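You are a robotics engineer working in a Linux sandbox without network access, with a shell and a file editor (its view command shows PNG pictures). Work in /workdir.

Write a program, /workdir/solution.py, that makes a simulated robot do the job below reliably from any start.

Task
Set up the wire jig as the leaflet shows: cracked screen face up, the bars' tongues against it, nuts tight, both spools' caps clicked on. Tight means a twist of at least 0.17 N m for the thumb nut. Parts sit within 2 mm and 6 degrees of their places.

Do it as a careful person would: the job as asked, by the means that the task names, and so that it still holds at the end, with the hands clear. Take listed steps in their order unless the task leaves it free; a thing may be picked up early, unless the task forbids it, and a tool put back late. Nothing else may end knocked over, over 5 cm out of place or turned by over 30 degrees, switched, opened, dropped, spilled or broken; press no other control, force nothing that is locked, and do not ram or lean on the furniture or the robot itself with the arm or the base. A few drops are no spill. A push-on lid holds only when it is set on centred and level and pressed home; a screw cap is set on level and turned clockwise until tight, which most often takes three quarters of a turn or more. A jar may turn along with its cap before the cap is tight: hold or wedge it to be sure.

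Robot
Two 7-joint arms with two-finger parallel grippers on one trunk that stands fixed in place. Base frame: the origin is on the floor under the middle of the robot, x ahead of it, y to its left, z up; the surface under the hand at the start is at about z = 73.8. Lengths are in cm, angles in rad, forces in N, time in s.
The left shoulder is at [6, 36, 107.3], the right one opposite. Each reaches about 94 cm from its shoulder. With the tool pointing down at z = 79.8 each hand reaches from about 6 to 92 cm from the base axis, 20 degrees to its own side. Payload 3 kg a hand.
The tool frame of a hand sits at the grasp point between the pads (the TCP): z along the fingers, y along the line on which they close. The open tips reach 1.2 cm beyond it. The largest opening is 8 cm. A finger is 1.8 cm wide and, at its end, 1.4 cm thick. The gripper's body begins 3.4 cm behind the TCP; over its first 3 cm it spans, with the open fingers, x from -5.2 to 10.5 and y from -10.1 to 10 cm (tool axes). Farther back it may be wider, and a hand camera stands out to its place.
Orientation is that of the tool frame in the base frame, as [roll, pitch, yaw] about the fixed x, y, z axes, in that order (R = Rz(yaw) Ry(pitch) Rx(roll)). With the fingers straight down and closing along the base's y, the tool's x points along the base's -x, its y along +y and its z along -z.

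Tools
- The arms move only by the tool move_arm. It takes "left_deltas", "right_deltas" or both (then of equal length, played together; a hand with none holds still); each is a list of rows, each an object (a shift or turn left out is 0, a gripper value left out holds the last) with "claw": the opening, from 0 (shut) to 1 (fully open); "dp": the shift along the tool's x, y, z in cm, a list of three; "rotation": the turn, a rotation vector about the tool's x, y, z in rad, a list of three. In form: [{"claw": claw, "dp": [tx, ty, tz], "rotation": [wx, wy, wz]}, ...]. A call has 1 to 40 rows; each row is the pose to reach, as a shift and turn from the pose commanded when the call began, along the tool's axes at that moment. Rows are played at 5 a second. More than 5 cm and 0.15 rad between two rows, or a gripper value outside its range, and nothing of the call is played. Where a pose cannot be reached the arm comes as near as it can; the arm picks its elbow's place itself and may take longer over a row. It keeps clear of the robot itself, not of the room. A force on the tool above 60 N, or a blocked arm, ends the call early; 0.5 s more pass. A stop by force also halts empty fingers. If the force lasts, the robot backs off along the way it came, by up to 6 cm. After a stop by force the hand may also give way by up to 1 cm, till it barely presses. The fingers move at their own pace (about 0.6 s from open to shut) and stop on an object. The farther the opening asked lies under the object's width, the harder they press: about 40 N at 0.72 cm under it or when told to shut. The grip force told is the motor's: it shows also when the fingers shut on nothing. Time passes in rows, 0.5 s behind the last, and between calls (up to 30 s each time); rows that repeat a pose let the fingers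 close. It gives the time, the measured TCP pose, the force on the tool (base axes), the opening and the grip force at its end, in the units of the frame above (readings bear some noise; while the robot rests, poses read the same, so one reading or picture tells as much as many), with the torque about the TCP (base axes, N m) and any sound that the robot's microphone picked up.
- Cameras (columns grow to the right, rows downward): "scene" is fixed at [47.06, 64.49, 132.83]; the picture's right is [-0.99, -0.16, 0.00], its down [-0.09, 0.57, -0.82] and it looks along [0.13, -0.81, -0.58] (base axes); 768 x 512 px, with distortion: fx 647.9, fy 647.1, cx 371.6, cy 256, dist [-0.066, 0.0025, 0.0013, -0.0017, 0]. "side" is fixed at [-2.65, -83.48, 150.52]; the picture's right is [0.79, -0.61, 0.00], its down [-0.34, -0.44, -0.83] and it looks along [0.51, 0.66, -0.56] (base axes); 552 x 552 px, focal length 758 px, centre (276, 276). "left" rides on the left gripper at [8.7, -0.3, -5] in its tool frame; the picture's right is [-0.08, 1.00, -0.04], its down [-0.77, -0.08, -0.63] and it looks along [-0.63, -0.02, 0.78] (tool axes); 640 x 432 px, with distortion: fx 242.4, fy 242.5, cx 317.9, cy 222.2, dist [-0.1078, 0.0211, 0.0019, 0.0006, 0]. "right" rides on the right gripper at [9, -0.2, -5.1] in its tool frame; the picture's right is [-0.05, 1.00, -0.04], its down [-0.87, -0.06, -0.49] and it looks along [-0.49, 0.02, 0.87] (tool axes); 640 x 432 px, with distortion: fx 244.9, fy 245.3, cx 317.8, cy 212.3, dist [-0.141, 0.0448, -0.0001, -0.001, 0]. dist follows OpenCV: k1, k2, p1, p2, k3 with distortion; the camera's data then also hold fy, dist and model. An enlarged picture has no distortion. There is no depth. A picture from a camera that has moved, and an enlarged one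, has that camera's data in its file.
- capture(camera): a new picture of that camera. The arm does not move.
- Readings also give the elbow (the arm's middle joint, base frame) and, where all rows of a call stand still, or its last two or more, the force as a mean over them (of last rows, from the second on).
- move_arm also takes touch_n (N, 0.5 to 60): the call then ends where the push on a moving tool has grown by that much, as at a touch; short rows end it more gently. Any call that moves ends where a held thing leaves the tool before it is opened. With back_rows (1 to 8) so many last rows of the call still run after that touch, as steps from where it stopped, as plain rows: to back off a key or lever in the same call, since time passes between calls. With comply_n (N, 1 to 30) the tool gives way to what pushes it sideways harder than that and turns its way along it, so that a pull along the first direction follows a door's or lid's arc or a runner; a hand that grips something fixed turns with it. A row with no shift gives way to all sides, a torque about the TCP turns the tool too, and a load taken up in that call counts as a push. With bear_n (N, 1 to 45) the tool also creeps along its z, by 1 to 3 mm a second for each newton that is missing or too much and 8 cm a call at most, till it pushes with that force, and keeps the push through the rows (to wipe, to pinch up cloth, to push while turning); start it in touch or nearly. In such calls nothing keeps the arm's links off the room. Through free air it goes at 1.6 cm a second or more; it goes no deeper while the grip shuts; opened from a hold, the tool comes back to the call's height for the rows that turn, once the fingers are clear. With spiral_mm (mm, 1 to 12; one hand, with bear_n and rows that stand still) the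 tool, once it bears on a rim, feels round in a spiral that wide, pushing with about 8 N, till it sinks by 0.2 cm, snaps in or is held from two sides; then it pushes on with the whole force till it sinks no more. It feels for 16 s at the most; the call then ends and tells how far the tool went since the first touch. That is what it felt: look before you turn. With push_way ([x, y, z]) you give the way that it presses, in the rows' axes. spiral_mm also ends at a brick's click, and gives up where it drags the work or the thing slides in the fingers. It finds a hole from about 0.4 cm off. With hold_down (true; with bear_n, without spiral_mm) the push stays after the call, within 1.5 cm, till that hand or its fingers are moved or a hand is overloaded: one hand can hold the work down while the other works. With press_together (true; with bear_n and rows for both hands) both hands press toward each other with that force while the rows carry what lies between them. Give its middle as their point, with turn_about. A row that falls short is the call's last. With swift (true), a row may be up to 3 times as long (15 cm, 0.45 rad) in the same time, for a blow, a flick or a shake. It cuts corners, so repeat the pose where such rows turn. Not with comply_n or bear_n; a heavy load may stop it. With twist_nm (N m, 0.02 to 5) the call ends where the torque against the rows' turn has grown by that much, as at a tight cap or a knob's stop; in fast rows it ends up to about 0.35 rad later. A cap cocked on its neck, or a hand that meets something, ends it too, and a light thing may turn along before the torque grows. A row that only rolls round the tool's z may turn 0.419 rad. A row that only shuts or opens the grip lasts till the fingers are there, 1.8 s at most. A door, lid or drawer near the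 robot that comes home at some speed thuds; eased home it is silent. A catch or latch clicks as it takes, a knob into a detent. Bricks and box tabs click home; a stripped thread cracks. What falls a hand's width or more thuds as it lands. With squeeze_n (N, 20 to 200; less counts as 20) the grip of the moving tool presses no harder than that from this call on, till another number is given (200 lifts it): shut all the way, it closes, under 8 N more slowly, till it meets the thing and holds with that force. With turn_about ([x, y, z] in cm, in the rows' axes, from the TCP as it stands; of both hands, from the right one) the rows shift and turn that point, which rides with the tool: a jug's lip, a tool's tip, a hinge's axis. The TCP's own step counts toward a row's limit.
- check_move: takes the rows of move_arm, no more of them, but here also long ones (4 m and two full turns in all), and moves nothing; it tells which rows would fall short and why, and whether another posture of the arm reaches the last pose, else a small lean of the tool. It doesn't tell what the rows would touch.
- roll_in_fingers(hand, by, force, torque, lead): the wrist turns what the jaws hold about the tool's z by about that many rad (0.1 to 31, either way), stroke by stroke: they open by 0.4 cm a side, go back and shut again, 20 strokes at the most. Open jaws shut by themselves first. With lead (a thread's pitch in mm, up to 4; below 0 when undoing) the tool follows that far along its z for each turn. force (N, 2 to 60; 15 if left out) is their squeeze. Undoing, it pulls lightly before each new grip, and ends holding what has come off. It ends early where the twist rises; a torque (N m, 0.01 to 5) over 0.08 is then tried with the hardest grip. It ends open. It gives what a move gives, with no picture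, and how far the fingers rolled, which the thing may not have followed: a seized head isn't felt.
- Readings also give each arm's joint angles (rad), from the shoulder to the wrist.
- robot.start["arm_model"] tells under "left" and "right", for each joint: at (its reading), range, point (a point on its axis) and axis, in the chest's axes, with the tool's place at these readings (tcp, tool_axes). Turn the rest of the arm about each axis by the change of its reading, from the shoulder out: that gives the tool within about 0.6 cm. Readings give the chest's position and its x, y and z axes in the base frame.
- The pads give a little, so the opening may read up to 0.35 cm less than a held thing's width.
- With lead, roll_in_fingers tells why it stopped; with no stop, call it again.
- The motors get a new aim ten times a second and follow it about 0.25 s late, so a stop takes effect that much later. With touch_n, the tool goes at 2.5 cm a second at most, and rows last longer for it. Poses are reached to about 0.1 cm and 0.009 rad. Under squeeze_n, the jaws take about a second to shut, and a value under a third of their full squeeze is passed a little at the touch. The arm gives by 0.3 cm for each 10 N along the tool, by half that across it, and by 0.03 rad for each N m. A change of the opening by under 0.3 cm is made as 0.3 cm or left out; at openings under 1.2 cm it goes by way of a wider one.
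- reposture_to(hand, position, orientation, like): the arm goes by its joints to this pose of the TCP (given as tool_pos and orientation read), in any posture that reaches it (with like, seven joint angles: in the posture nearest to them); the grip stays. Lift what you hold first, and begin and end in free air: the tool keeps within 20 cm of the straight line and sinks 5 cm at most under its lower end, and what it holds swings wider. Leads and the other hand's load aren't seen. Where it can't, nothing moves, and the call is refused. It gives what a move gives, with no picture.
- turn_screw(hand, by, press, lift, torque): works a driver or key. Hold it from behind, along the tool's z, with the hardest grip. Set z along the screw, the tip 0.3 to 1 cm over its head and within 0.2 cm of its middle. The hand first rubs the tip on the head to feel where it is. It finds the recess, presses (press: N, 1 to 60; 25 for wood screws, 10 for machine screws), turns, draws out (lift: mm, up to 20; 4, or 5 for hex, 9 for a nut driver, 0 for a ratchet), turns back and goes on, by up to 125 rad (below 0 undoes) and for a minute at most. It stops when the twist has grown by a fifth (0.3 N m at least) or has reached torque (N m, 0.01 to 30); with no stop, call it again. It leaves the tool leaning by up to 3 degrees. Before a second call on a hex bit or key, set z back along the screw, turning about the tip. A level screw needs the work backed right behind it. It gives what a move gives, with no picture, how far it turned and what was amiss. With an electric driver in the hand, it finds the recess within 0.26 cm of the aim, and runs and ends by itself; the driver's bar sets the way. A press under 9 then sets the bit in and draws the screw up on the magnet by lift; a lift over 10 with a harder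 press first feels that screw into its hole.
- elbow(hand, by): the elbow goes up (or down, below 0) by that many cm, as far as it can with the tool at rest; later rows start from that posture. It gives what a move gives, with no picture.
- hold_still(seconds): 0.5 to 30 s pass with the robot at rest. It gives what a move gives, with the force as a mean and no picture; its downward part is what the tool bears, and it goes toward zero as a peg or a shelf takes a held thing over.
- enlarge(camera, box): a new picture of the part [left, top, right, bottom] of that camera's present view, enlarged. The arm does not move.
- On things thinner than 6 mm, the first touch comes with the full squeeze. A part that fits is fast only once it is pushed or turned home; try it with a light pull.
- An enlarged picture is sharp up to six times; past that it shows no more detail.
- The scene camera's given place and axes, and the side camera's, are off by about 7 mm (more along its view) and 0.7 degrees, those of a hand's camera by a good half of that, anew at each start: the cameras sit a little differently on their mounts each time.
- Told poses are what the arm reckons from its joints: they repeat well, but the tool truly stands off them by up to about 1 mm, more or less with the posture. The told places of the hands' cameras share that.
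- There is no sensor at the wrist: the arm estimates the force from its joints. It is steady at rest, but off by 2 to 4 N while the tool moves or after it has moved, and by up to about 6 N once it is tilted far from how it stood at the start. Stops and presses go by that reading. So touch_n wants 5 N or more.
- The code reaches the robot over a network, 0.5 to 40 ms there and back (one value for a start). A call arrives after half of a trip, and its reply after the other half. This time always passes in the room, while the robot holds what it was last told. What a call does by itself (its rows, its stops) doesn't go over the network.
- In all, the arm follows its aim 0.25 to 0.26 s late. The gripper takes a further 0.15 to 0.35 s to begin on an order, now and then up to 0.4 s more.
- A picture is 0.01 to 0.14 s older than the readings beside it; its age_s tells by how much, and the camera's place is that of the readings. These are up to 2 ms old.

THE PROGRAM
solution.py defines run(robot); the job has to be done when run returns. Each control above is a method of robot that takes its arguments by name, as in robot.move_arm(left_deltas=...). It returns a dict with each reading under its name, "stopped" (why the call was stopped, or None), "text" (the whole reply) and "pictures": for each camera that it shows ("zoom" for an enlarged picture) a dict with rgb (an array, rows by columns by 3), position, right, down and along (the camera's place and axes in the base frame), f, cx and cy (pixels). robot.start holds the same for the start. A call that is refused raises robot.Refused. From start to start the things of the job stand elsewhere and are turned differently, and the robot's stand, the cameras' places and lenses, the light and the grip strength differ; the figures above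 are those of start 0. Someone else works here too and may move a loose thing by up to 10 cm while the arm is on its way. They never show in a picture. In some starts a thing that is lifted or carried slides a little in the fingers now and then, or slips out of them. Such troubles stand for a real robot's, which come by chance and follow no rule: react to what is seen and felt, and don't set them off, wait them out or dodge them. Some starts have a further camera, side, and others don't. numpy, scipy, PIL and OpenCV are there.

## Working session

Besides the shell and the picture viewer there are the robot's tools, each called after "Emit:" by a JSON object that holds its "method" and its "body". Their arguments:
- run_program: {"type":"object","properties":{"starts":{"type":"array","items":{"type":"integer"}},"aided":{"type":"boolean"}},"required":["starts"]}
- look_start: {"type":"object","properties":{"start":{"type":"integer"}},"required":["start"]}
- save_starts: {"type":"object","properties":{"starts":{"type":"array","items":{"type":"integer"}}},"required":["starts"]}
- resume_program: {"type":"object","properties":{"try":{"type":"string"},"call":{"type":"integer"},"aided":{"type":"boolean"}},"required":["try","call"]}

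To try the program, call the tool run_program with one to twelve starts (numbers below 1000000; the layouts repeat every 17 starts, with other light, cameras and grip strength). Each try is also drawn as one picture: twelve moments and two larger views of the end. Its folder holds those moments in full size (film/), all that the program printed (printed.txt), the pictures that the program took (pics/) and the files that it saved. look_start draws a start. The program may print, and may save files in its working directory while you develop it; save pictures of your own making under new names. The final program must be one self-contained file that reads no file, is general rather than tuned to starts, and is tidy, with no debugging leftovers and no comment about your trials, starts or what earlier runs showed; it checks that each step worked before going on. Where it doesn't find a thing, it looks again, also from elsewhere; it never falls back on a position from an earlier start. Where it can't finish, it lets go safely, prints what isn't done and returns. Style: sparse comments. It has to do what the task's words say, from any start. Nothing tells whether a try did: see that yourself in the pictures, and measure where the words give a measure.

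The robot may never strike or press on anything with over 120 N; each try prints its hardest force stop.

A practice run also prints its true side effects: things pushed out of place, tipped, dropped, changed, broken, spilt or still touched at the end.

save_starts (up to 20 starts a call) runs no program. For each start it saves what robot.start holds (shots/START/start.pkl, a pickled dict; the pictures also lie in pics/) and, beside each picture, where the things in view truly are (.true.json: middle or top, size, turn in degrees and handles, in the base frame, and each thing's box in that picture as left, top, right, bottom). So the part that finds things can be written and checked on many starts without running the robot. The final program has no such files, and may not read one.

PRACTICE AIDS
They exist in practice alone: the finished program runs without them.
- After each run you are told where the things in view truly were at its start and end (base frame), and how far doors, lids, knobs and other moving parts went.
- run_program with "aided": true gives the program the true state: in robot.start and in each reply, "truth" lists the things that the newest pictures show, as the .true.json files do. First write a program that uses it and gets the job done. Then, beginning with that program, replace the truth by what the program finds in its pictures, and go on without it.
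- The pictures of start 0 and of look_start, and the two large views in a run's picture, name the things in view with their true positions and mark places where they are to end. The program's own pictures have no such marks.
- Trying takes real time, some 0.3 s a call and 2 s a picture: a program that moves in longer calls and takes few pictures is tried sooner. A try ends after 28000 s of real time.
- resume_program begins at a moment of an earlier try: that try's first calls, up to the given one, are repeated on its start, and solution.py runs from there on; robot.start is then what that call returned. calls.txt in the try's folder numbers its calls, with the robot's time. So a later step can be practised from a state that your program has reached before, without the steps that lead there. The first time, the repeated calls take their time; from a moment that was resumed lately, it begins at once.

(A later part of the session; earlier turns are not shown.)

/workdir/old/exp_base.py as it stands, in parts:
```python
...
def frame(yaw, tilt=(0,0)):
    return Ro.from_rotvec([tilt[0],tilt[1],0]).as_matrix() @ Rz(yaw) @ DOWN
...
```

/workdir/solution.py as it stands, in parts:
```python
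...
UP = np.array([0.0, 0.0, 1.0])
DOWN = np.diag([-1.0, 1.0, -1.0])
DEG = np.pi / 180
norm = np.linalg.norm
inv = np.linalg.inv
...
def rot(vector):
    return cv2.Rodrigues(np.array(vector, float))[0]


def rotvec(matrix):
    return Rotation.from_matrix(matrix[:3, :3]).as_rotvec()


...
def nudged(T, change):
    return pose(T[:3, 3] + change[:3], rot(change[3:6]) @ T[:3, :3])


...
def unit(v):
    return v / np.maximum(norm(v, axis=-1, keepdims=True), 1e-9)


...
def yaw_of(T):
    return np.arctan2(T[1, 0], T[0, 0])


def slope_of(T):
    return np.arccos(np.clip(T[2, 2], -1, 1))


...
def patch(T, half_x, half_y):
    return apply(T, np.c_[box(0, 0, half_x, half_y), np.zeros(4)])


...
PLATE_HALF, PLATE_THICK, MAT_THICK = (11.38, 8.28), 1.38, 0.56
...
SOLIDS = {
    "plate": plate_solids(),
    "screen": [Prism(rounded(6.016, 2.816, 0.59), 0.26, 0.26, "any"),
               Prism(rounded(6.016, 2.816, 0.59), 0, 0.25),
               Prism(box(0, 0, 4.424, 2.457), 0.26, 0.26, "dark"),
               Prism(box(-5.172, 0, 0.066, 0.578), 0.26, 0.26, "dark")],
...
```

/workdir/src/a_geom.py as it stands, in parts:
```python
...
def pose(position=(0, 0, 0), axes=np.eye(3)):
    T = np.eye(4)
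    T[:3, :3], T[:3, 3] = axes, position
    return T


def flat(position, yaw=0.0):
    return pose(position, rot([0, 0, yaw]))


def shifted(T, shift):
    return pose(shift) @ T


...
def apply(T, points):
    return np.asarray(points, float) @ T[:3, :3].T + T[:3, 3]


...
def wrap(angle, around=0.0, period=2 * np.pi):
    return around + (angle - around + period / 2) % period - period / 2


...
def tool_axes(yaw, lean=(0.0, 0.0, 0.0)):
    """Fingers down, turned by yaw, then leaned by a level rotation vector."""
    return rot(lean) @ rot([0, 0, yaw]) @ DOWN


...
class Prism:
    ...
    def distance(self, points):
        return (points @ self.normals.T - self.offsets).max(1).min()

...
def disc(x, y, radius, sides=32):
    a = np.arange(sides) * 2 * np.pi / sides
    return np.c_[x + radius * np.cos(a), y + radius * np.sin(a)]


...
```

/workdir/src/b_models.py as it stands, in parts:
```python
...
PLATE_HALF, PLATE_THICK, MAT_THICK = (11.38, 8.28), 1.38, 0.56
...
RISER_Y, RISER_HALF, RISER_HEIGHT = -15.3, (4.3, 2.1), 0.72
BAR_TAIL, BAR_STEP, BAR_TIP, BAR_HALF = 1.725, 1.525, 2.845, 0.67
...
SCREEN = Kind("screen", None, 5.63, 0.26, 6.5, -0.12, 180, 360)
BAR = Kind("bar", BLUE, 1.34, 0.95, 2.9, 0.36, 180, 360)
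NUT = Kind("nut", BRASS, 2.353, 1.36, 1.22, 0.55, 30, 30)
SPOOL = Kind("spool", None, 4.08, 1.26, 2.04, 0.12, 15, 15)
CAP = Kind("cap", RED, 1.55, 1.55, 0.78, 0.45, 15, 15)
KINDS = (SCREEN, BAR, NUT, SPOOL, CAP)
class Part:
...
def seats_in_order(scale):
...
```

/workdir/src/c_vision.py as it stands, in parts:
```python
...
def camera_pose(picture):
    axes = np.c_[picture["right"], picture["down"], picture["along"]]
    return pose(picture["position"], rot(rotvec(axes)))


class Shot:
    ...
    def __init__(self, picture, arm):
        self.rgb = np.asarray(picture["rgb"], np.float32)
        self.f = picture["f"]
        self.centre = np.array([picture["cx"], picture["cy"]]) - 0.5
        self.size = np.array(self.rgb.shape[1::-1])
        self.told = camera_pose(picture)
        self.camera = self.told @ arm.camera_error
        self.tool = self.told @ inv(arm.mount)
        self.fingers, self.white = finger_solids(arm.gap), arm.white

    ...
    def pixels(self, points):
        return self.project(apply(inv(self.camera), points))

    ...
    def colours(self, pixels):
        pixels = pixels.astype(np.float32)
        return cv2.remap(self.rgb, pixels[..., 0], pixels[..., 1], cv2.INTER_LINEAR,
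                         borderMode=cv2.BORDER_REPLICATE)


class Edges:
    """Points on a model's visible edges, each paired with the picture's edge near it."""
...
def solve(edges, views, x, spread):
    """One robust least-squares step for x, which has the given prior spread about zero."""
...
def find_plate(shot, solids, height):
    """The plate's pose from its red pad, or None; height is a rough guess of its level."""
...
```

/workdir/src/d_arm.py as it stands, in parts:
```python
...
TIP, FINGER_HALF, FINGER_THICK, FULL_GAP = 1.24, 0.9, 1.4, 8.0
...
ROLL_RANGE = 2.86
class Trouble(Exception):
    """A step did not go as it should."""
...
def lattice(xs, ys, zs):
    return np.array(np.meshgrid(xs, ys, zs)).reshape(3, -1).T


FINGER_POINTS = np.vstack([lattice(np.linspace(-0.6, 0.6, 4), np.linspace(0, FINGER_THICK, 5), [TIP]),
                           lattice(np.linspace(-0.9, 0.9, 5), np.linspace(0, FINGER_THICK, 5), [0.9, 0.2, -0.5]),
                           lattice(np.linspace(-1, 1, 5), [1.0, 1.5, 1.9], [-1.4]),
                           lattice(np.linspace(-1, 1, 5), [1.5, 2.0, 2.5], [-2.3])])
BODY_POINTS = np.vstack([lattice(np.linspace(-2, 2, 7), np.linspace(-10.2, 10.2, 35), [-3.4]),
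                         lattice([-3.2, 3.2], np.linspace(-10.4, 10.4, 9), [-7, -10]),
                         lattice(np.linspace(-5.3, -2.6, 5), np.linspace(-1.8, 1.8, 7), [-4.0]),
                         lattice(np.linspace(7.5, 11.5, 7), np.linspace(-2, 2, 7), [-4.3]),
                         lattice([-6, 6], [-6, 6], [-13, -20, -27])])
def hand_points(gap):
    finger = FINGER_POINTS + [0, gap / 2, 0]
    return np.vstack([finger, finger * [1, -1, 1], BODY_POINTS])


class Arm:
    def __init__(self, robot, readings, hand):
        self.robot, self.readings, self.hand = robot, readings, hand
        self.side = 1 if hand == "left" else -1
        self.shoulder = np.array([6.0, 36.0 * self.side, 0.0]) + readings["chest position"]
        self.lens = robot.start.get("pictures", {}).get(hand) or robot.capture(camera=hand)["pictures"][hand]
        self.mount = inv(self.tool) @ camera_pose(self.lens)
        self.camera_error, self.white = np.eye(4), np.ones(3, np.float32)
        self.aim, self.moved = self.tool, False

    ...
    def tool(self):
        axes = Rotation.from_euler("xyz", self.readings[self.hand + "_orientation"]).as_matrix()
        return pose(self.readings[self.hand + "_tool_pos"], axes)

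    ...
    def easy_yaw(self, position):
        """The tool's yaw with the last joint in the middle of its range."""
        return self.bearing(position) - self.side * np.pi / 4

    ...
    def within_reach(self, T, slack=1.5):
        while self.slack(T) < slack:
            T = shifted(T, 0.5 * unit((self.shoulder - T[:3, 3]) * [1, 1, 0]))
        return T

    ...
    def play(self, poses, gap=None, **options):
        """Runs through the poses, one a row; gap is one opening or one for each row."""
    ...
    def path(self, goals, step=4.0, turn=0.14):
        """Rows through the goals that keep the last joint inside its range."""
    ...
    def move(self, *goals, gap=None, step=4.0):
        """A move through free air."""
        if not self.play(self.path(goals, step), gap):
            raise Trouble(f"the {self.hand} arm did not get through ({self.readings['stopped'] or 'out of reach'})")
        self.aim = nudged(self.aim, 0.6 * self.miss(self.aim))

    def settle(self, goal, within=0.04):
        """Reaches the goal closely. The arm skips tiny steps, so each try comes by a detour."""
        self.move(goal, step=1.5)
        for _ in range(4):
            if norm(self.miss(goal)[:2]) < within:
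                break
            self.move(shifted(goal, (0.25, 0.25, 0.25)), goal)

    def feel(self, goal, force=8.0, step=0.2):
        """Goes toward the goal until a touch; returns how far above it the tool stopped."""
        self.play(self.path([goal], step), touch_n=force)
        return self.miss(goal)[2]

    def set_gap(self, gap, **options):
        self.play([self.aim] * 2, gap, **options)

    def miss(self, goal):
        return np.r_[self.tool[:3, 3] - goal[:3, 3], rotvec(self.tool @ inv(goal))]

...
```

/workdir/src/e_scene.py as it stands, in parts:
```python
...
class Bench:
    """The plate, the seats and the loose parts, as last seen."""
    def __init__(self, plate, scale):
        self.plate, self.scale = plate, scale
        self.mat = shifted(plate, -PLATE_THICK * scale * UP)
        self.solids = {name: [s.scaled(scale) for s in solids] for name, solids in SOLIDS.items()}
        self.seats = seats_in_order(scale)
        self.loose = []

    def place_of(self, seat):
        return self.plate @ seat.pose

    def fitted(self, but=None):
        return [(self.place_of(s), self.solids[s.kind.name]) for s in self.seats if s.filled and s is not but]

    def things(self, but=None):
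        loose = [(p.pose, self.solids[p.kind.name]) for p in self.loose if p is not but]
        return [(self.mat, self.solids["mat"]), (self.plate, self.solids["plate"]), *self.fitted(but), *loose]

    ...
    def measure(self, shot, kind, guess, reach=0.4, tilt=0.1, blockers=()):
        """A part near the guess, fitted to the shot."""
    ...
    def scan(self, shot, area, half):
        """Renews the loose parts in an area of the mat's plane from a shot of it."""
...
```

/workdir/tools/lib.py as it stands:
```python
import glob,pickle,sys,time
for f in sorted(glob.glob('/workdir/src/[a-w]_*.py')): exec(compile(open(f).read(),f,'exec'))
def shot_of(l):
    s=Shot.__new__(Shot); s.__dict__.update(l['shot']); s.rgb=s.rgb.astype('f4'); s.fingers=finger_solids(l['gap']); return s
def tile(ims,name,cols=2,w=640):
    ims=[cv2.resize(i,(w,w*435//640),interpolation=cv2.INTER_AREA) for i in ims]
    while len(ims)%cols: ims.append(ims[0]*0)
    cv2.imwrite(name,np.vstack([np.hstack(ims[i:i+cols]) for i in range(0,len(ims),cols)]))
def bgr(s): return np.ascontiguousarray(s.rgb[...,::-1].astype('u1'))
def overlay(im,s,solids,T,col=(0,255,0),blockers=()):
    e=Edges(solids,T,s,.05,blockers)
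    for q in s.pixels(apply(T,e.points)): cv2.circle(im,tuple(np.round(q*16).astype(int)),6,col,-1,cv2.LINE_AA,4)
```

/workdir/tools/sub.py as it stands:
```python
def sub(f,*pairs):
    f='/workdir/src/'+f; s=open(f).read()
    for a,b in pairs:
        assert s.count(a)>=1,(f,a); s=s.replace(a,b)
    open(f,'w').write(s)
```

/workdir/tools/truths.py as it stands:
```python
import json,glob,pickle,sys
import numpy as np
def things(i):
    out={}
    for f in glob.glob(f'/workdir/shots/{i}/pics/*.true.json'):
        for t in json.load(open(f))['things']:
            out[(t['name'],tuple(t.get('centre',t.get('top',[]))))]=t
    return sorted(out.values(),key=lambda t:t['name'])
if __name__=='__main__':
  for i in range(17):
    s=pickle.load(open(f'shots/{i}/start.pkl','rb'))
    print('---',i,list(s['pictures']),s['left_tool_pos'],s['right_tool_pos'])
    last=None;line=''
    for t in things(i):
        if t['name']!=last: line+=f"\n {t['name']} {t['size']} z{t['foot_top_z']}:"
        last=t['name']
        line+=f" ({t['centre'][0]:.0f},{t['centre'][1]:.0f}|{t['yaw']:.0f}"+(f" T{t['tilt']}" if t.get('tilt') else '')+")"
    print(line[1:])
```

View /workdir/start0/pics/000_scene.png

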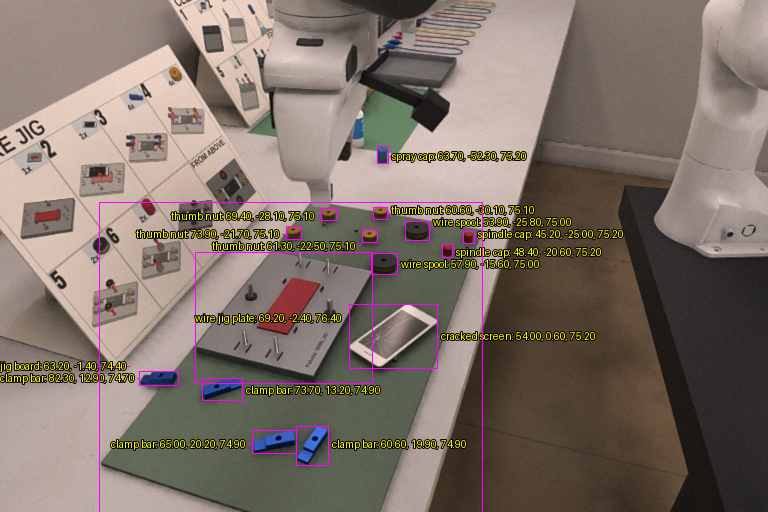

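View /workdir/start0/pics/000_left.png

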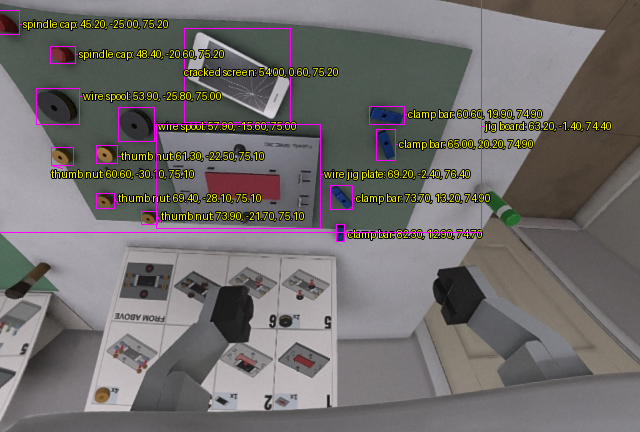

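```bash
cd /workdir && cat > src/f_plan.py <<'EOF'


# ---------------------------------------------------------------- choosing grips and ways

PITCHES = (0, 8, -8, 16, -16, 24, -24, 32, 40)
FINGER_ROOM = 0.9
STUFF_HEIGHT = 4.8

# pose: the tool in the part's frame.
Grip = namedtuple("Grip", "pose width pitch cost")
Plan = namedtuple("Plan", "cost arm part grip target")
NO_PLAN = Plan(np.inf, None, None, None, None)


def cheapest(plans):
    return min(plans, key=lambda plan: plan.cost, default=NO_PLAN)


def grips(kind, scale):
    sides = [(yaw, 0.0, kind.width, 0.0) for yaw in range(0, 360, kind.flats)]
    if kind is BAR:
        sides += [(yaw, x, kind.width, 2 * abs(x)) for yaw in (0, 180) for x in (0.9, -1.0)]
        sides += [(yaw, (BAR_TIP - BAR_TAIL) / 2, BAR_TIP + BAR_TAIL, 2.0) for yaw in (90, 270)]
    for yaw, x, width, cost in sides:
        for pitch in PITCHES[:1 if kind is SCREEN else None]:
            axes = tool_axes(yaw * DEG) @ rot([0, pitch * DEG, 0])
            position = [x * scale, 0, 0] - 0.8 * axes[:, 2]
            tips = kind.grip * scale if width == kind.width else 0.1
            position[2] = tips - (FINGER_POINTS @ axes[2]).min()
            yield Grip(pose(position, axes), width * scale, pitch, cost + abs(pitch) / 8)


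class Planner:
    def __init__(self, bench, arms):
        self.bench, self.arms = bench, arms
        self.failed = []

    def room(self, points):
        """The distance to the leaflet behind the mat and to what may stand beside it."""
        x, y, z = apply(inv(self.bench.mat), points).T
        return min((15.5 + 0.6 * z - y).min(), np.maximum(38 - np.abs(x), z - 25).min())

    def clearance(self, points, but):
        distances = [1.0]
        for place, solids in self.bench.things(but):
            local = apply(inv(place), points)
            local = local[local[:, 2] < 3.6]
            distances += [s.distance(local) for s in solids if s.solid and len(local)]
        return min(distances)

    def cost(self, arm, tool, width, but):
        slack, roll = arm.slack(tool), abs(arm.roll(tool))
        if slack < 0.5 or roll > ROLL_RANGE - 0.15:
            return np.inf
        points = apply(tool, hand_points(width + FINGER_ROOM))
        clearance = min(self.clearance(points[:-len(BODY_POINTS)], but),
                        self.clearance(points[-len(BODY_POINTS):], but) - 0.4)
        if clearance < -0.25:
            return np.inf
        failures = sum(a is arm and norm(T - tool) < 0.8 for a, T in self.failed)
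        return (max(0, 3 - slack) + 0.1 * roll ** 2 + 3 * max(0, 0.5 - clearance) + 60 * max(0, 0.08 - clearance)
                + 2 * max(0, 1 - self.room(points)) + 4 * failures)

    def carry(self, part, targets, upright=False):
        """The best way to take the part to one of the target poses in one go."""
        plans, known = [], {}
        for arm in self.arms:
            for grip in grips(part.kind, self.bench.scale):
                if upright and grip.pitch:
                    continue
                taking = grip.cost + self.cost(arm, part.pose @ grip.pose, grip.width, part)
                for target in targets if taking < np.inf else ():
                    tool = target @ grip.pose
                    key = (arm.hand, *tool.round(2).flat)
                    if key not in known:
                        known[key] = self.cost(arm, tool, grip.width, part)
                    plans.append(Plan(taking + known[key], arm, part, grip, target))
        return cheapest(plans)

    def to_seat(self, part, seat):
        place = self.bench.place_of(seat)
        targets = [place @ flat((0, 0, 0), turn * DEG) for turn in range(0, 360, part.kind.symmetry)]
        return self.carry(part, targets, upright=part.kind is NUT)

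    def free_spot(self, part):
        """A clear place on the mat, handy for both arms."""
        bench = self.bench
        if part.kind is SCREEN:
            return apply(bench.mat, bench.scale * np.array([0, RISER_Y, RISER_HEIGHT]))
        spots = apply(bench.mat, bench.scale * lattice(np.arange(-24, 25, 1.5), np.arange(-18, -7, 1.5), [0]))
        spots = sorted(spots, key=lambda p: -min(arm.slack(pose(p, DOWN)) for arm in self.arms))
        for margin in (2.5, 1.5, 0.5):
            rings = np.vstack([disc(0, 0, r) for r in np.linspace(0.3, part.kind.radius + margin, 6)])
            for spot in spots:
                if self.clearance(spot + np.c_[rings, np.full(len(rings), 0.45)], part) > 0.2:
                    return spot
        raise Trouble("there is no free spot on the mat")

    def by_way_of_mat(self, part, seat):
        """The best way to lay the part down so that it can be taken to its seat."""
        spot, plans = self.free_spot(part), []
        for yaw in range(0, part.kind.symmetry, 30):
            targets = [flat(spot, (yaw + turn) * DEG) for turn in range(0, 360, part.kind.symmetry)]
            plan = self.carry(part, targets)
            lying, part.pose = part.pose, targets[0]
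            plans.append(plan._replace(cost=plan.cost + self.to_seat(part, seat).cost))
            part.pose = lying
        return cheapest(plans)

    def way(self, arm, goal, hanging):
        """The lowest clear way to the goal: up, across and down."""
        floor = self.bench.mat[2, 3] + STUFF_HEIGHT
        hand = np.vstack([hand_points(arm.gap), [0, 0, TIP + hanging]])
        needed = min(0.5, *(self.room(apply(T, hand)) for T in (arm.aim, goal)))
        for level in floor + np.arange(2.5, 25, 1.5):
            corners = [shifted(T, max(0, level - T[2, 3]) * UP) for T in (arm.aim, goal)]
            rows = arm.path(corners)[len(arm.path(corners[:1])):]
            points = np.vstack([apply(T, hand) for T in rows])
            if points[:, 2].min() > floor + 0.7 and self.room(points) >= needed:
                break
        return [arm.within_reach(T, 0.3) for T in corners] + [goal]
EOF
cat > tmp/p.py <<'EOF'
exec(open('tools/lib.py').read())
sys.path.insert(0,'tools'); from truths import things
np.set_printoptions(suppress=True,linewidth=200,precision=2)
KN={'cracked screen':SCREEN,'clamp bar':BAR,'thumb nut':NUT,'wire spool':SPOOL,'spindle cap':CAP}
class R: pass
def setup(i):
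    r=R(); r.start=pickle.load(open(f'shots/{i}/start.pkl','rb')); rd=dict(r.start)
    arms=[Arm(r,rd,h) for h in('left','right')]
    T=things(i); pl=[t for t in T if t['name']=='wire jig plate'][0]; bd=[t for t in T if t['name']=='jig board'][0]
    sc=max(bd['size'])/60
    P=flat([*pl['centre'][:2],bd['foot_top_z'][1]+PLATE_THICK*sc],pl['yaw']*DEG)
    B=Bench(P,sc)
    for t in T:
        k=KN.get(t['name'])
        if k:
            yaw=t['yaw']*DEG+{BAR:np.pi,SCREEN:-np.pi/2}.get(k,0)
            Q=flat([*t['centre'][:2],B.mat[2,3]+(k is SCREEN)*RISER_HEIGHT*sc],yaw)@pose([-.56*(k is BAR),0,0])
            B.loose.append(Part(k,Q))
    return arms,B
if __name__=='__main__':
  for i in map(int,sys.argv[1:]):
    arms,B=setup(i); pl=Planner(B,arms); out=[]; t0=time.time()
    sl=min(max(a.slack(pose(B.place_of(s)[:3,3]+1.6*UP,DOWN)) for a in arms) for s in B.seats if s.kind is BAR)
    d=np.clip(2-sl,0,4); B.plate=shifted(B.plate,[-d,0,0]); 
    for seat in B.seats:
        parts=[p for p in B.loose if p.kind is seat.kind]
        if not parts: out.append('none'); continue
        plan=cheapest(pl.to_seat(p,seat) for p in parts); o=''
        if plan.cost>12:
            via=cheapest(pl.by_way_of_mat(p,seat) for p in parts)
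            if via.cost+3<plan.cost:
                o=f"via{via.arm.hand[0]}{via.grip.pitch}/{via.cost:.0f}>"; via.part.pose=via.target; plan=pl.to_seat(via.part,seat)
        if plan.cost==np.inf: out.append(seat.kind.name+' FAIL'); continue
        out.append(f"{seat.kind.name[:2]}:{o}{plan.arm.hand[0]}{plan.grip.pitch}/{plan.cost:.0f}")
        B.loose.remove(plan.part); seat.filled=True
    print(i,f'sl{sl:.1f} {time.time()-t0:.0f}s',' '.join(out))
EOF
nproc; python tmp/p.py 0 1 2 & python tmp/p.py 3 4 5 6 & python tmp/p.py 7 8 9 10 11 & python tmp/p.py 12 13 14 15 16; wait
```

```text
2
12 sl12.1 13s sc:viar0/1>l0/1 ba:r0/1 ba:r0/1 ba:r0/1 ba:r0/1 nu:r0/0 nu:r0/0 nu:r0/0 nu:r0/0 sp:r0/1 sp:r0/1 ca:r0/0 ca:r0/0
7 sl-0.1 14s sc:vial0/3>r0/2 ba:r-8/3 ba:l0/2 ba:r-8/4 ba:vial32/11>r0/1 nu:r0/1 nu:r0/0 nu:r0/0 nu:r0/0 sp:r0/1 sp:r0/1 ca:r0/0 ca:r0/1
8 sl3.6 10s sc:l0/1 ba:l0/1 ba:l0/1 ba:r8/5 ba:l-8/3 nu:viar0/0>l0/0 nu:viar0/0>l0/0 nu:r0/0 nu:r0/0 sp:l-16/4 sp:r0/1 ca:l-16/2 ca:r0/0
0 sl7.0 13s sc:r0/1 ba:l0/2 ba:l0/2 ba:r0/2 ba:l16/5 nu:r0/2 nu:r0/0 nu:r0/0 nu:r0/1 sp:r0/1 sp:r0/1 ca:r0/0 ca:l0/0
1 sl1.7 19s sc:r0/2 ba:l0/2 ba:l0/1 ba:vial0/2>r0/1 ba:l-16/7 nu:viar0/1>l0/1 nu:viar0/0>l0/0 nu:r0/0 nu:r0/0 sp:l-24/5 sp:l0/1 ca:r-16/3 ca:r0/0
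2 sl11.6 9s sc:vial0/2>r0/2 ba:l0/2 ba:l0/2 ba:l0/3 ba:l0/1 nu:l0/0 nu:l0/0 nu:r0/0 nu:r0/0 sp:l0/1 sp:l0/1 ca:l0/0 ca:l0/0Traceback (most recent call last):
  File "/workdir/tmp/p.py", line 22, in <module>
    arms,B=setup(i); pl=Planner(B,arms); out=[]; t0=time.time()
           ~~~~~^^^
  File "/workdir/tmp/p.py", line 9, in setup
    T=things(i); pl=[t for t in T if t['name']=='wire jig plate'][0]; bd=[t for t in T if t['name']=='jig board'][0]
                    ~~~~~~~~~~~~~~~~~~~~~~~~~~~~~~~~~~~~~~~~~~~~~^^^
IndexError: list index out of range
Traceback (most recent call last):
  File "/workdir/tmp/p.py", line 22, in <module>
    arms,B=setup(i); pl=Planner(B,arms); out=[]; t0=time.time()
           ~~~~~^^^
  File "/workdir/tmp/p.py", line 9, in setup
    T=things(i); pl=[t for t in T if t['name']=='wire jig plate'][0]; bd=[t for t in T if t['name']=='jig board'][0]
                    ~~~~~~~~~~~~~~~~~~~~~~~~~~~~~~~~~~~~~~~~~~~~~^^^
IndexError: list index out of range
Traceback (most recent call last):
  File "/workdir/tmp/p.py", line 22, in <module>
    arms,B=setup(i); pl=Planner(B,arms); out=[]; t0=time.time()
           ~~~~~^^^
  File "/workdir/tmp/p.py", line 9, in setup
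    T=things(i); pl=[t for t in T if t['name']=='wire jig plate'][0]; bd=[t for t in T if t['name']=='jig board'][0]
                    ~~~~~~~~~~~~~~~~~~~~~~~~~~~~~~~~~~~~~~~~~~~~~^^^
IndexError: list index out of range
```

```bash
cd /workdir && ls src && python - <<'EOF'
import sys
sys.path.insert(0,'tools')
from truths import things
import os
for i in sorted(map(int,os.listdir('shots'))):
    T=things(i); print(i,i%17,any(t['name']=='wire jig plate' for t in T),sum(t['name'] in('clamp bar','thumb nut','wire spool','spindle cap','cracked screen') for t in T),end=' | ')
EOF
```

```text
a_geom.py
b_models.py
c_vision.py
d_arm.py
e_scene.py
f_plan.py
0 0 True 13 | 1 1 True 13 | 2 2 True 13 | 3 3 False 13 | 4 4 True 13 | 5 5 True 13 | 6 6 True 13 | 7 7 True 13 | 8 8 True 13 | 9 9 False 13 | 10 10 False 13 | 11 11 False 13 | 12 12 True 13 | 13 13 False 13 | 14 14 True 13 | 15 15 True 13 | 16 16 True 13 | 17 0 True 13 | 31 14 True 13 | 34 0 True 13 | 48 14 True 13 | 1014 11 False 13 | 50014 0 True 13 | 123456 2 False 13 | 999999 8 True 13 | 
```

```bash
cd /workdir && python - <<'EOF'
s=open('tmp/p.py').read()
s=s.replace("pl=[t for t in T if t['name']=='wire jig plate'][0]; ","")
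s=s.replace("P=flat([*pl['centre'][:2],bd['foot_top_z'][1]+PLATE_THICK*sc],pl['yaw']*DEG)","P=flat([*bd['centre'][:2],bd['foot_top_z'][1]+PLATE_THICK*sc],wrap(bd['yaw']*DEG,-np.pi/2,np.pi/2))@pose([0,6.1*sc,0])")
open('tmp/p.py','w').write(s)
EOF
export OMP_NUM_THREADS=1; python tmp/p.py 3 4 5 6 9 10 & python tmp/p.py 11 13 14 15 16; wait
```

```text
3 sl11.5 9s sc:l0/1 ba:l0/1 ba:l0/1 ba:l0/1 ba:l0/2 nu:l0/0 nu:l0/0 nu:r0/0 nu:l0/0 sp:l0/2 sp:l0/2 ca:l0/0 ca:r0/0
4 sl2.1 7s sc:r0/10 ba:l0/3 ba:l0/1 ba:r0/1 ba:l-16/5 nu:r0/2 nu:r0/0 nu:r0/0 nu:r0/0 sp:r0/2 sp:r0/1 ca:r0/1 ca:l0/0
5 sl11.3 8s sc:viar0/1>l0/1 ba:r0/1 ba:l0/1 ba:r0/2 ba:l0/2 nu:r0/0 nu:r0/0 nu:r0/0 nu:r0/0 sp:r0/1 sp:r0/2 ca:r0/0 ca:l0/0
6 sl-1.4 10s screen FAIL ba:l0/1 ba:l0/2 ba:l-8/3 ba:l0/2 nu:viar0/0>l0/0 nu:viar0/0>l0/0 nu:viar-16/3>l0/1 nu:viar-16/3>l0/0 sp:l-8/2 sp:r0/2 ca:l-8/1 ca:r0/0Traceback (most recent call last):
  File "/workdir/tmp/p.py", line 22, in <module>
    arms,B=setup(i); pl=Planner(B,arms); out=[]; t0=time.time()
           ~~~~~^^^
  File "/workdir/tmp/p.py", line 9, in setup
    T=things(i); bd=[t for t in T if t['name']=='jig board'][0]
                    ~~~~~~~~~~~~~~~~~~~~~~~~~~~~~~~~~~~~~~~~^^^
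IndexError: list index out of range
Traceback (most recent call last):
  File "/workdir/tmp/p.py", line 22, in <module>
    arms,B=setup(i); pl=Planner(B,arms); out=[]; t0=time.time()
           ~~~~~^^^
  File "/workdir/tmp/p.py", line 9, in setup
    T=things(i); bd=[t for t in T if t['name']=='jig board'][0]
                    ~~~~~~~~~~~~~~~~~~~~~~~~~~~~~~~~~~~~~~~~^^^
IndexError: list index out of range
```

```bash
cd /workdir && ls runs; cat runs/009_start*/printed.txt | cut -c1-200; tail -5 runs/009_start4/calls.txt | cut -c1-400; ls runs/009_start4
```

```text
002_start0
004_start0
005_start0
006_start0
007_start0
008_start0
009_start11
009_start14
009_start15
009_start4
left False [77.59 77.59 77.59 77.59 77.59] [-0.1  2.7  5.1  9.4 12.2]
Traceback (most recent call last):
  File "solution.py", line 522, in run
    a.move(T)
    ~~~~~~^^^
  File "solution.py", line 485, in move
    raise Trouble(f"the {self.hand} arm did not get through ({self.readings['stopped'] or 'out of reach'})")
<run_path>.Trouble: the right arm did not get through (out of reach)
left False [76.73 76.73 76.73 76.73 76.73] [0.7 2.8 5.  8.3 9.8]
right False [76.61 76.61 76.61 76.6  76.6 ] [0.3 2.9 4.9 7.6 9.6]
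left False [77.05 77.05 77.04 77.04 77.04] [ 0.4  3.1  5.1  9.4 11. ]
right False [77.22 77.22 77.22 77.22 77.22] [ 4.   5.6  7.8 10.5 12.7]
left False [77.87 77.87 77.87 77.86 77.86] [-0.7  1.5  3.5  5.6  9.3]
right False [77.85 77.85 77.85 77.85 77.85] [ 1.3  4.1  6.2 10.6 12.4]
57 80.5 s move_arm
58 81.2 s move_arm
59 81.9 s move_arm
60 84.4 s move_arm
61 86.9 s move_arm
calls.txt
film
film.png
log.pkl
pics
printed.txt
solution.py
```

```bash
cd /workdir && python - <<'EOF'
import sys; sys.path.insert(0,'tools')
from sub import sub
sub('c_vision.py',("self.told = camera_pose(picture)","self.told = shifted(camera_pose(picture), arm.offset)"))
sub('d_arm.py',("""        self.lens = robot.start""","""        self.offset = np.zeros(3)
        self.lens = robot.start"""),
("return pose(self.readings[self.hand + \"_tool_pos\"], axes)","return pose(self.offset + self.readings[self.hand + \"_tool_pos\"], axes)"))
s=open('src/c_vision.py').read()
s+='''

def calibrate(shots, places, height):
    """The camera's error, the plate's pose and the kit's scale, from shots of the plate."""
    guess = flat([*places[0][:2, 3], height], yaw_of(places[0]))

    def unpack(x):
        return nudged(np.eye(4), x[:6]), nudged(guess, np.r_[x[6:9], 0, 0, x[9]]), 1 + x[10]

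    def views(x):
        error, plate, scale = unpack(x)
        return [inv(shot.told @ error) @ plate @ np.diag([scale, scale, scale, 1]) for shot in shots]

    edges, x = [Edges(SOLIDS["plate"], place, shot, 0.1) for shot, place in zip(shots, places)], np.zeros(11)
    for reach in (60, 20, 6, 3, 3):
        for e in edges:
            e.reach = reach
        x = solve(edges, views, x, [0.3] * 3 + [0.01] * 3 + [3, 3, 0.01, 0.1, 0.1])
    return unpack(x)


def white_of(shots, places):
    """The camera's colour cast, from the grey face of the plate."""
    spots = lattice([-4, -2, 2, 4, 6], [-5, 5, 7], [0])
    grey = np.median(np.hstack([s.colours(s.pixels(apply(T, spots))[None]) for s, T in zip(shots, places)])[0], 0)
    return grey / grey.mean()
'''
open('src/c_vision.py','w').write(s)
EOF
cat > src/g_job.py <<'EOF'


# ---------------------------------------------------------------- the job

TABLE_HEIGHT = 73.8
VIEWS = ((135, 0, 24), (45, -20, 30), (45, 5, 17), (-45, -20, 20), (-135, 10, 26))
NUT_TORQUE = 0.25


class Job:
    def __init__(self, robot):
        readings = dict(robot.start)
        self.arms = [Arm(robot, readings, hand) for hand in ("left", "right")]
        self.bench = self.planner = self.held = None

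    # ---- getting about

    @staticmethod
    def park(arm):
        goal = pose([40, 48 * arm.side, 108], tool_axes(0))
        if norm(arm.miss(goal)[:3]) > 3:
            arm.move(arm.within_reach(shifted(arm.aim, max(0, 102 - arm.aim[2, 3]) * UP)), goal)

    def use(self, arm):
        for other in self.arms:
            if other is not arm:
                self.park(other)
        return arm

    def travel(self, arm, goal, gap=None):
        arm.move(*self.planner.way(self.use(arm), goal, 0.5), gap=gap)

    # ---- looking

    def seek_plate(self, arm, height):
        for x, y in ((58, 5), (58, 22), (58, -10), (48, 10), (66, 14)):
            arm.move(arm.within_reach(pose([x, arm.side * y, 108], tool_axes(0, [0, 0.25, 0]))), gap=FULL_GAP)
            shot = arm.look(patch(pose([x + 12, arm.side * y, height]), 25, 35))
            plate = find_plate(shot, SOLIDS["plate"], height)
            if plate is not None:
                return flat([*plate[:2, 3], height], yaw_of(plate))
        raise Trouble("the jig plate is not to be seen")

    def get_bearings(self, arm):
        """Views the plate from several sides and touches it, to calibrate this arm's camera."""
        self.use(arm)
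        plate = self.bench.plate if self.bench else self.seek_plate(arm, TABLE_HEIGHT + MAT_THICK + PLATE_THICK)
        middle, shots, places = plate[:3, 3], [], []
        for roll, pitch, distance in VIEWS:
            axes = tool_axes(arm.easy_yaw(middle) + arm.side * roll * DEG) @ rot([0, pitch * DEG, 0])
            view = pose(middle - axes @ (distance * unit(np.array([-0.35, 0, 1])) + arm.mount[:3, 3]), axes)
            above = pose([*view[:2, 3], max(view[2, 3], arm.aim[2, 3])], axes)
            arm.play(arm.path([arm.within_reach(T) for T in (above, view)]), FULL_GAP)
            shot = arm.look(patch(plate, 12.5, 9))
            place = find_plate(shot, SOLIDS["plate"], middle[2])
            if place is not None:
                shots.append(shot)
                places.append(place)
        if len(shots) < 3:
            raise Trouble("the jig plate was seen too seldom")
        plate = calibrate(shots, places, middle[2])[1]
        spot = arm.within_reach(pose(apply(plate, [-5 * arm.side, -6, 0]), tool_axes(yaw_of(plate) + np.pi / 2)), 0.5)
        arm.move(shifted(spot, 9 * UP), shifted(spot, 3.5 * UP), gap=0)
        if arm.feel(shifted(spot, -1.5 * UP), 6) < 0.2:
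            raise Trouble("the jig plate was not felt")
        height = arm.tool[2, 3] - TIP
        arm.move(shifted(spot, 9 * UP))
        arm.camera_error, plate, scale = calibrate(shots, places, height)
        arm.white = white_of(shots, places)
        if self.bench:
            arm.offset = (self.bench.plate - plate)[:3, 3].clip(-0.25, 0.25)
            arm.aim = shifted(arm.aim, arm.offset)
            self.bench.rescale((scale + self.bench.scale) / 2)
        else:
            self.bench = Bench(plate, scale)
            self.planner = Planner(self.bench, self.arms)

    def survey(self, arm, columns):
        bench = self.bench
        axes = tool_axes(yaw_of(bench.mat) + np.pi / 2) @ rot([0, 0.26, 0])
        for x in columns:
            view = pose(apply(bench.mat, [x, -16, 36]) - axes @ arm.mount[:3, 3], axes)
            self.travel(arm, arm.within_reach(view), FULL_GAP)
            for y in (-15, 3):
                area = bench.mat @ pose([x, y, 0])
                bench.scan(arm.look(patch(area, 17, 12)), area, (16, 11))

    def view_part(self, arm, part):
        """Renews a loose part's pose from close by."""
        bench = self.bench
        shot = arm.look(bench.corners(part.kind, part.pose, 1.2))
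        seen = bench.measure(shot, part.kind, part.pose, 0.6, 0.1, bench.things(part)[2:])
        if seen.score < 0.55:
            raise Trouble(f"the {part.kind.name} is no longer where it lay")
        part.pose = seen.pose

    def view_seat(self, arm, seat):
        """Renews the plate's pose, and that of the held part in the hand, from one picture."""
        bench, held = self.bench, self.held
        points, blockers = bench.corners(seat.kind, bench.place_of(seat), 1.2), bench.fitted()
        if held:
            points = np.vstack([points, bench.corners(held.kind, arm.tool @ held.pose, 0.5)])
        shot = arm.look(points)
        if held:
            solids = bench.solids[held.kind.name]
            place, held.score = fit(solids, shot.tool @ held.pose, shot, (0.3, 0.1, 0.05, 0.02, 0.05, 0.03),
                                    (0.4, 0.2, 0.1, 0.05, 0.05), axes=shot.tool[:3, :3])
            if held.score < 0.4:
                raise Trouble(f"the {held.kind.name} is not seen in the hand")
            held.pose = inv(shot.tool) @ place
            blockers.append((place, solids))
        plate, score = fit(bench.solids["plate"], bench.plate, shot, (0.3, 0.3, 0.04, 0.002, 0.002, 0.03),
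                           (0.3, 0.15, 0.08, 0.05), blockers)
        if score < 0.4:
            raise Trouble("the plate is no longer where it lay")
        bench.plate = flat(plate[:3, 3], yaw_of(plate))
        return shot

    # ---- handling

    def pick(self, plan):
        arm, part, grip = plan.arm, plan.part, plan.grip
        self.travel(arm, shifted(part.pose @ grip.pose, 3.5 * UP), min(FULL_GAP, grip.width + 3))
        self.view_part(arm, part)
        goal = part.pose @ grip.pose
        if slope_of(part.pose) < 6 * DEG:
            goal = flat(part.pose[:3, 3], yaw_of(part.pose)) @ grip.pose
        arm.move(shifted(goal, 2 * UP), gap=grip.width + FINGER_ROOM)
        if arm.feel(goal, 8, 0.4) > 0.25:
            raise Trouble(f"the fingers met something beside the {part.kind.name}")
        arm.set_gap(0, squeeze_n=20)
        if abs(arm.gap + 0.1 - grip.width) > 0.35:
            raise Trouble(f"the {part.kind.name} is not between the fingers")
        in_hand = inv(arm.tool) @ goal @ inv(grip.pose)
        in_hand[1, 3] = inv(grip.pose)[1, 3]
        self.held = Part(part.kind, in_hand)
        self.bench.loose.remove(part)

    def let_go(self, arm):
        arm.set_gap(arm.gap + FINGER_ROOM)
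        self.held = None
        arm.move(shifted(arm.aim, 3.5 * UP))

    def lay_down(self, arm, target):
        kind, goal = self.held.kind, target @ inv(self.held.pose)
        self.travel(arm, shifted(goal, UP))
        arm.feel(shifted(goal, -0.3 * UP), 6)
        self.bench.loose.append(Part(kind, arm.tool @ self.held.pose))
        self.let_go(arm)

    def insert(self, arm, seat, target):
        """Lines the held part up over its seat and lowers it until it touches."""
        bench = self.bench
        in_plate = inv(bench.plate) @ target

        def tool_at(height):
            return shifted(bench.plate @ in_plate @ inv(self.held.pose), height * UP)

        self.travel(arm, tool_at(seat.lead_in + 0.8))
        self.view_seat(arm, seat)
        arm.settle(tool_at(seat.lead_in + 0.3))
        self.view_seat(arm, seat)
        return arm.feel(tool_at(-0.3), 6) - 0.3
EOF
python - <<'EOF'
import sys; sys.path.insert(0,'/workdir/tools')
from sub import sub
sub('e_scene.py',("""        self.plate, self.scale = plate, scale
        self.mat = shifted(plate, -PLATE_THICK * scale * UP)
""","""        self.plate, self.loose = plate, []
        self.rescale(scale)

    def rescale(self, scale):
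        self.scale = scale
        self.mat = shifted(self.plate, -PLATE_THICK * scale * UP)
"""),("""        self.seats = seats_in_order(scale)
        self.loose = []
""","""        self.seats = seats_in_order(scale)
"""))
EOF
mkdir -p dev && cat > dev/hooks.py <<'EOF'

# ======== development hooks
import pickle, sys, traceback
np.set_printoptions(suppress=True, linewidth=200, precision=3)
DEV = dict(n=0, job=None, states={}, shots=[], log=open('dev.txt', 'w'), fits=[])
def note(*a):
    print(f"[{DEV['n']}]", *a, file=DEV['log'], flush=True)
_print = print
def print(*a, **k):
    _print(*a, **k)
    if 'file' not in k and len(str(a)) < 2000: _print(f"[{DEV['n']}] PRINT", *a, file=DEV['log'], flush=True)
def state_of(j):
    b = j.bench
    return dict(plate=b.plate, mat=b.mat, scale=b.scale, seats=[(s.filled, s.done) for s in b.seats],
                loose=[(p.kind.name, p.pose) for p in b.loose], held=j.held and (j.held.kind.name, j.held.pose),
                arms=[{k: v for k, v in a.__dict__.items() if k not in ('robot', 'readings', 'lens')} for a in j.arms])
def restore(j, path, n):
    st = pickle.load(open(path, 'rb')) if isinstance(path, str) else path
    s = st[max(k for k in st if k <= n)]; K = {k.name: k for k in KINDS}
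    b = j.bench = Bench(s['plate'], s['scale']); b.mat = s['mat']; j.planner = Planner(b, j.arms)
    for seat, f in zip(b.seats, s['seats']): seat.filled, seat.done = f
    b.loose = [Part(K[k], p) for k, p in s['loose']]
    j.held = s['held'] and Part(K[s['held'][0]], s['held'][1])
    for a, d in zip(j.arms, s['arms']): a.__dict__.update(d)
    DEV['n'] = n
class Spy:
    def __init__(self, r): self.r, self.start, self.Refused = r, r.start, r.Refused
    def __getattr__(self, name):
        def f(**k):
            j = DEV['job']
            if j and j.bench: DEV['states'][DEV['n']] = pickle.loads(pickle.dumps(state_of(j)))
            r = getattr(self.r, name)(**k); DEV['n'] += 1
            if 'truth' in r: DEV['truth'] = r['truth']
            if name not in ('enlarge', 'capture', 'hold_still'):
                h = k.get('hand') or ('left' if 'left_deltas' in k else 'right')
                who = [f.name for f in traceback.extract_stack()[:-1] if f.name not in ('call', 'play', 'run', '<module>') and 'run_' not in f.name][-2:]
                o = {a: (len(b) if 'deltas' in a else b) for a, b in k.items()}
                extra = [l for l in r['text'].split('\n') if l and l.split(':')[0] not in r and not l.startswith(('left', 'right', 'chest', 'clock'))]
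                if name != 'check_move':
                    note('/'.join(who), o, 't', r['clock'], r[h + '_tool_pos'], 'F', r[h + '_ft_force'], 'T', r[h + '_torque'], 'g', r[h + '_finger_gap'], r[h + '_gripper_force'], r['stopped'] or '', *extra, *[f'{a}={b}' for a, b in r.items() if 'sound' in a or 'heard' in a])
            return r
        return f
_init = Job.__init__
def init(self, robot):
    _init(self, Spy(robot)); DEV['job'] = self
Job.__init__ = init
_look = Arm.look
def look(self, points):
    s = _look(self, points); s.n = DEV['n']
    d = {k: v for k, v in s.__dict__.items() if k != 'fingers'}; d['rgb'] = s.rgb.astype('u1')
    DEV['shots'].append(dict(n=DEV['n'], hand=self.hand, gap=self.gap, shot=d)); return s
Arm.look = look
_fit = fit
def fit(solids, guess, shot, spread, reaches, *a, **k):
    T, sc = _fit(solids, guess, shot, spread, reaches, *a, **k)
    who = [f.name for f in traceback.extract_stack()]
    j = DEV['job']
    if 'scan' not in who and 'find_plate' not in who:
        name = [n for n, s in j.bench.solids.items() if s is solids]
        DEV['fits'].append((shot.n, name, guess, T, sc, j.bench.scale))
        note('   fit', name, f'{sc:.2f}', T[:3, 3], 'd', (T - guess)[:3, 3], 'r', (rotvec(T @ inv(guess)) / DEG).round(1))
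    return T, sc
def dump():
    pickle.dump(DEV['states'], open('state.pkl', 'wb')); pickle.dump((DEV['shots'], DEV['fits']), open('log.pkl', 'wb'))
def dev(f):
    def g(robot):
        try: f(robot)
        except Exception: note(traceback.format_exc()); _print(traceback.format_exc()[-600:])
        dump()
    return g
EOF
cat > dev/x1.py <<'EOF'
@dev
def run(robot):
    j=Job(robot); L,R=j.arms
    j.get_bearings(L); j.survey(L,(-22,))
    j.get_bearings(R); j.survey(R,(22,0))
    B=j.bench; note('scale',B.scale,R.offset,[(p.kind.name,p.pose[:3,3].round(1).tolist(),round(p.score,2)) for p in B.loose])
    for seat in B.seats[:6]:
        parts=[p for p in B.loose if p.kind is seat.kind]
        plan=cheapest(j.planner.to_seat(p,seat) for p in parts)
        note('PLAN',seat.label,plan.cost,plan.arm.hand,plan.grip.pitch)
        j.pick(plan); h=j.insert(plan.arm,seat,plan.target); print(seat.label,round(h,2))
        if seat.kind is NUT: j.view_seat(plan.arm,seat); break
        if h>.3: j.view_seat(plan.arm,seat); break
        j.let_go(plan.arm); seat.filled=True
        s=j.view_seat(plan.arm,seat); p=B.measure(s,seat.kind,B.place_of(seat),.3,.05,B.fitted(seat))
EOF
cat > tools/build.sh <<'EOF'
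#!/bin/bash
cd /workdir
if [ -z "$1" ]; then cat src/[a-w]_*.py > solution.py; else cat src/[a-w]_*.py dev/hooks.py "$@" > solution.py; fi
python -m py_compile solution.py && echo built $(wc -l < solution.py)
EOF
chmod +x tools/build.sh; tools/build.sh dev/x1.py
```

```text
built 1117
```

Emit:
{"method": "run_program", "body": {"starts": [0], "aided": true}}

```text
start 0: the program ran to its end; ended at 134 s after 81 calls; force stops 0; side effects: wj bar1 is still touched; picture: runs/010_start0/film.png
truly, at the start (base frame, cm): cracked screen middle [54.0, 0.6, 75.2], turned -33.0 degrees; clamp bar middle [82.3, 12.9, 74.7], turned -179.0 degrees; clamp bar middle [73.7, 13.2, 74.9], turned 36.0 degrees; clamp bar middle [65.0, 20.2, 74.9], turned -156.0 degrees; clamp bar middle [60.6, 19.9, 74.9], turned -107.0 degrees; wire spool middle [57.9, -15.6, 75.0], turned -37.0 degrees; wire spool middle [53.9, -25.8, 75.0], turned 82.0 degrees; thumb nut middle [73.9, -21.7, 75.1], turned -139.0 degrees; thumb nut middle [69.4, -28.1, 75.1], turned -37.0 degrees; thumb nut middle [61.3, -22.5, 75.1], turned -10.0 degrees; thumb nut middle [60.6, -30.1, 75.1], turned -59.0 degrees; spindle cap middle [48.4, -20.6, 75.2], turned -31.0 degrees; spindle cap middle [45.2, -25.0, 75.2], turned 158.0 degrees; jig board middle [63.2, -1.4, 74.4], turned -99.0 degrees; wire jig plate middle [69.2, -2.4, 76.4], turned -99.0 degrees; spray cap middle [63.7, -52.3, 75.2], turned 26.0 degrees
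truly, at the end (base frame, cm): cracked screen middle [69.2, -2.4, 76.3], turned -9.0 degrees; clamp bar middle [82.3, 12.9, 74.7], turned -179.0 degrees; clamp bar middle [72.7, 5.3, 79.8], turned -98.0 degrees; clamp bar middle [65.0, 20.2, 74.9], turned -156.0 degrees; clamp bar middle [60.6, 19.9, 74.9], turned -107.0 degrees; wire spool middle [57.9, -15.6, 75.0], turned -37.0 degrees; wire spool middle [53.9, -25.8, 75.0], turned 82.0 degrees; thumb nut middle [73.9, -21.7, 75.1], turned -139.0 degrees; thumb nut middle [69.4, -28.1, 75.1], turned -37.0 degrees; thumb nut middle [61.3, -22.5, 75.1], turned -10.0 degrees; thumb nut middle [60.6, -30.1, 75.1], turned -59.0 degrees; spindle cap middle [48.4, -20.6, 75.2], turned -31.0 degrees; spindle cap middle [45.2, -25.0, 75.2], turned 158.0 degrees; wire jig plate middle [69.2, -2.4, 76.3], turned -99.0 degrees; jig board middle [63.2, -1.4, 74.4], turned -99.0 degrees; wire jig leaflet middle [95.0, -11.7, 87.8], turned -100.0 degrees
cracked screen 0.08
Traceback (most recent call last):
  File "solution.py", line 1099, in g
    try: f(robot)
         ~^^^^^^^
  File "solution.py", line 1113, in run
    j.pick(plan); h=j.insert(plan.arm,seat,plan.target); print(seat.label,round(h,2))
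                    ~~~~~~~~^^^^^^^^^^^^^^^^^^^^^^^^^^^
  File "solution.py", line 1029, in insert
    self.view_seat(arm, seat)
    ~~~~~~~~~~~~~~^^^^^^^^^^^
  File "solution.py", line 978, in view_seat
    raise Trouble(f"the {held.kind.name} is not seen in the hand")
<run_path>.Trouble: the bar is not seen in the hand
```

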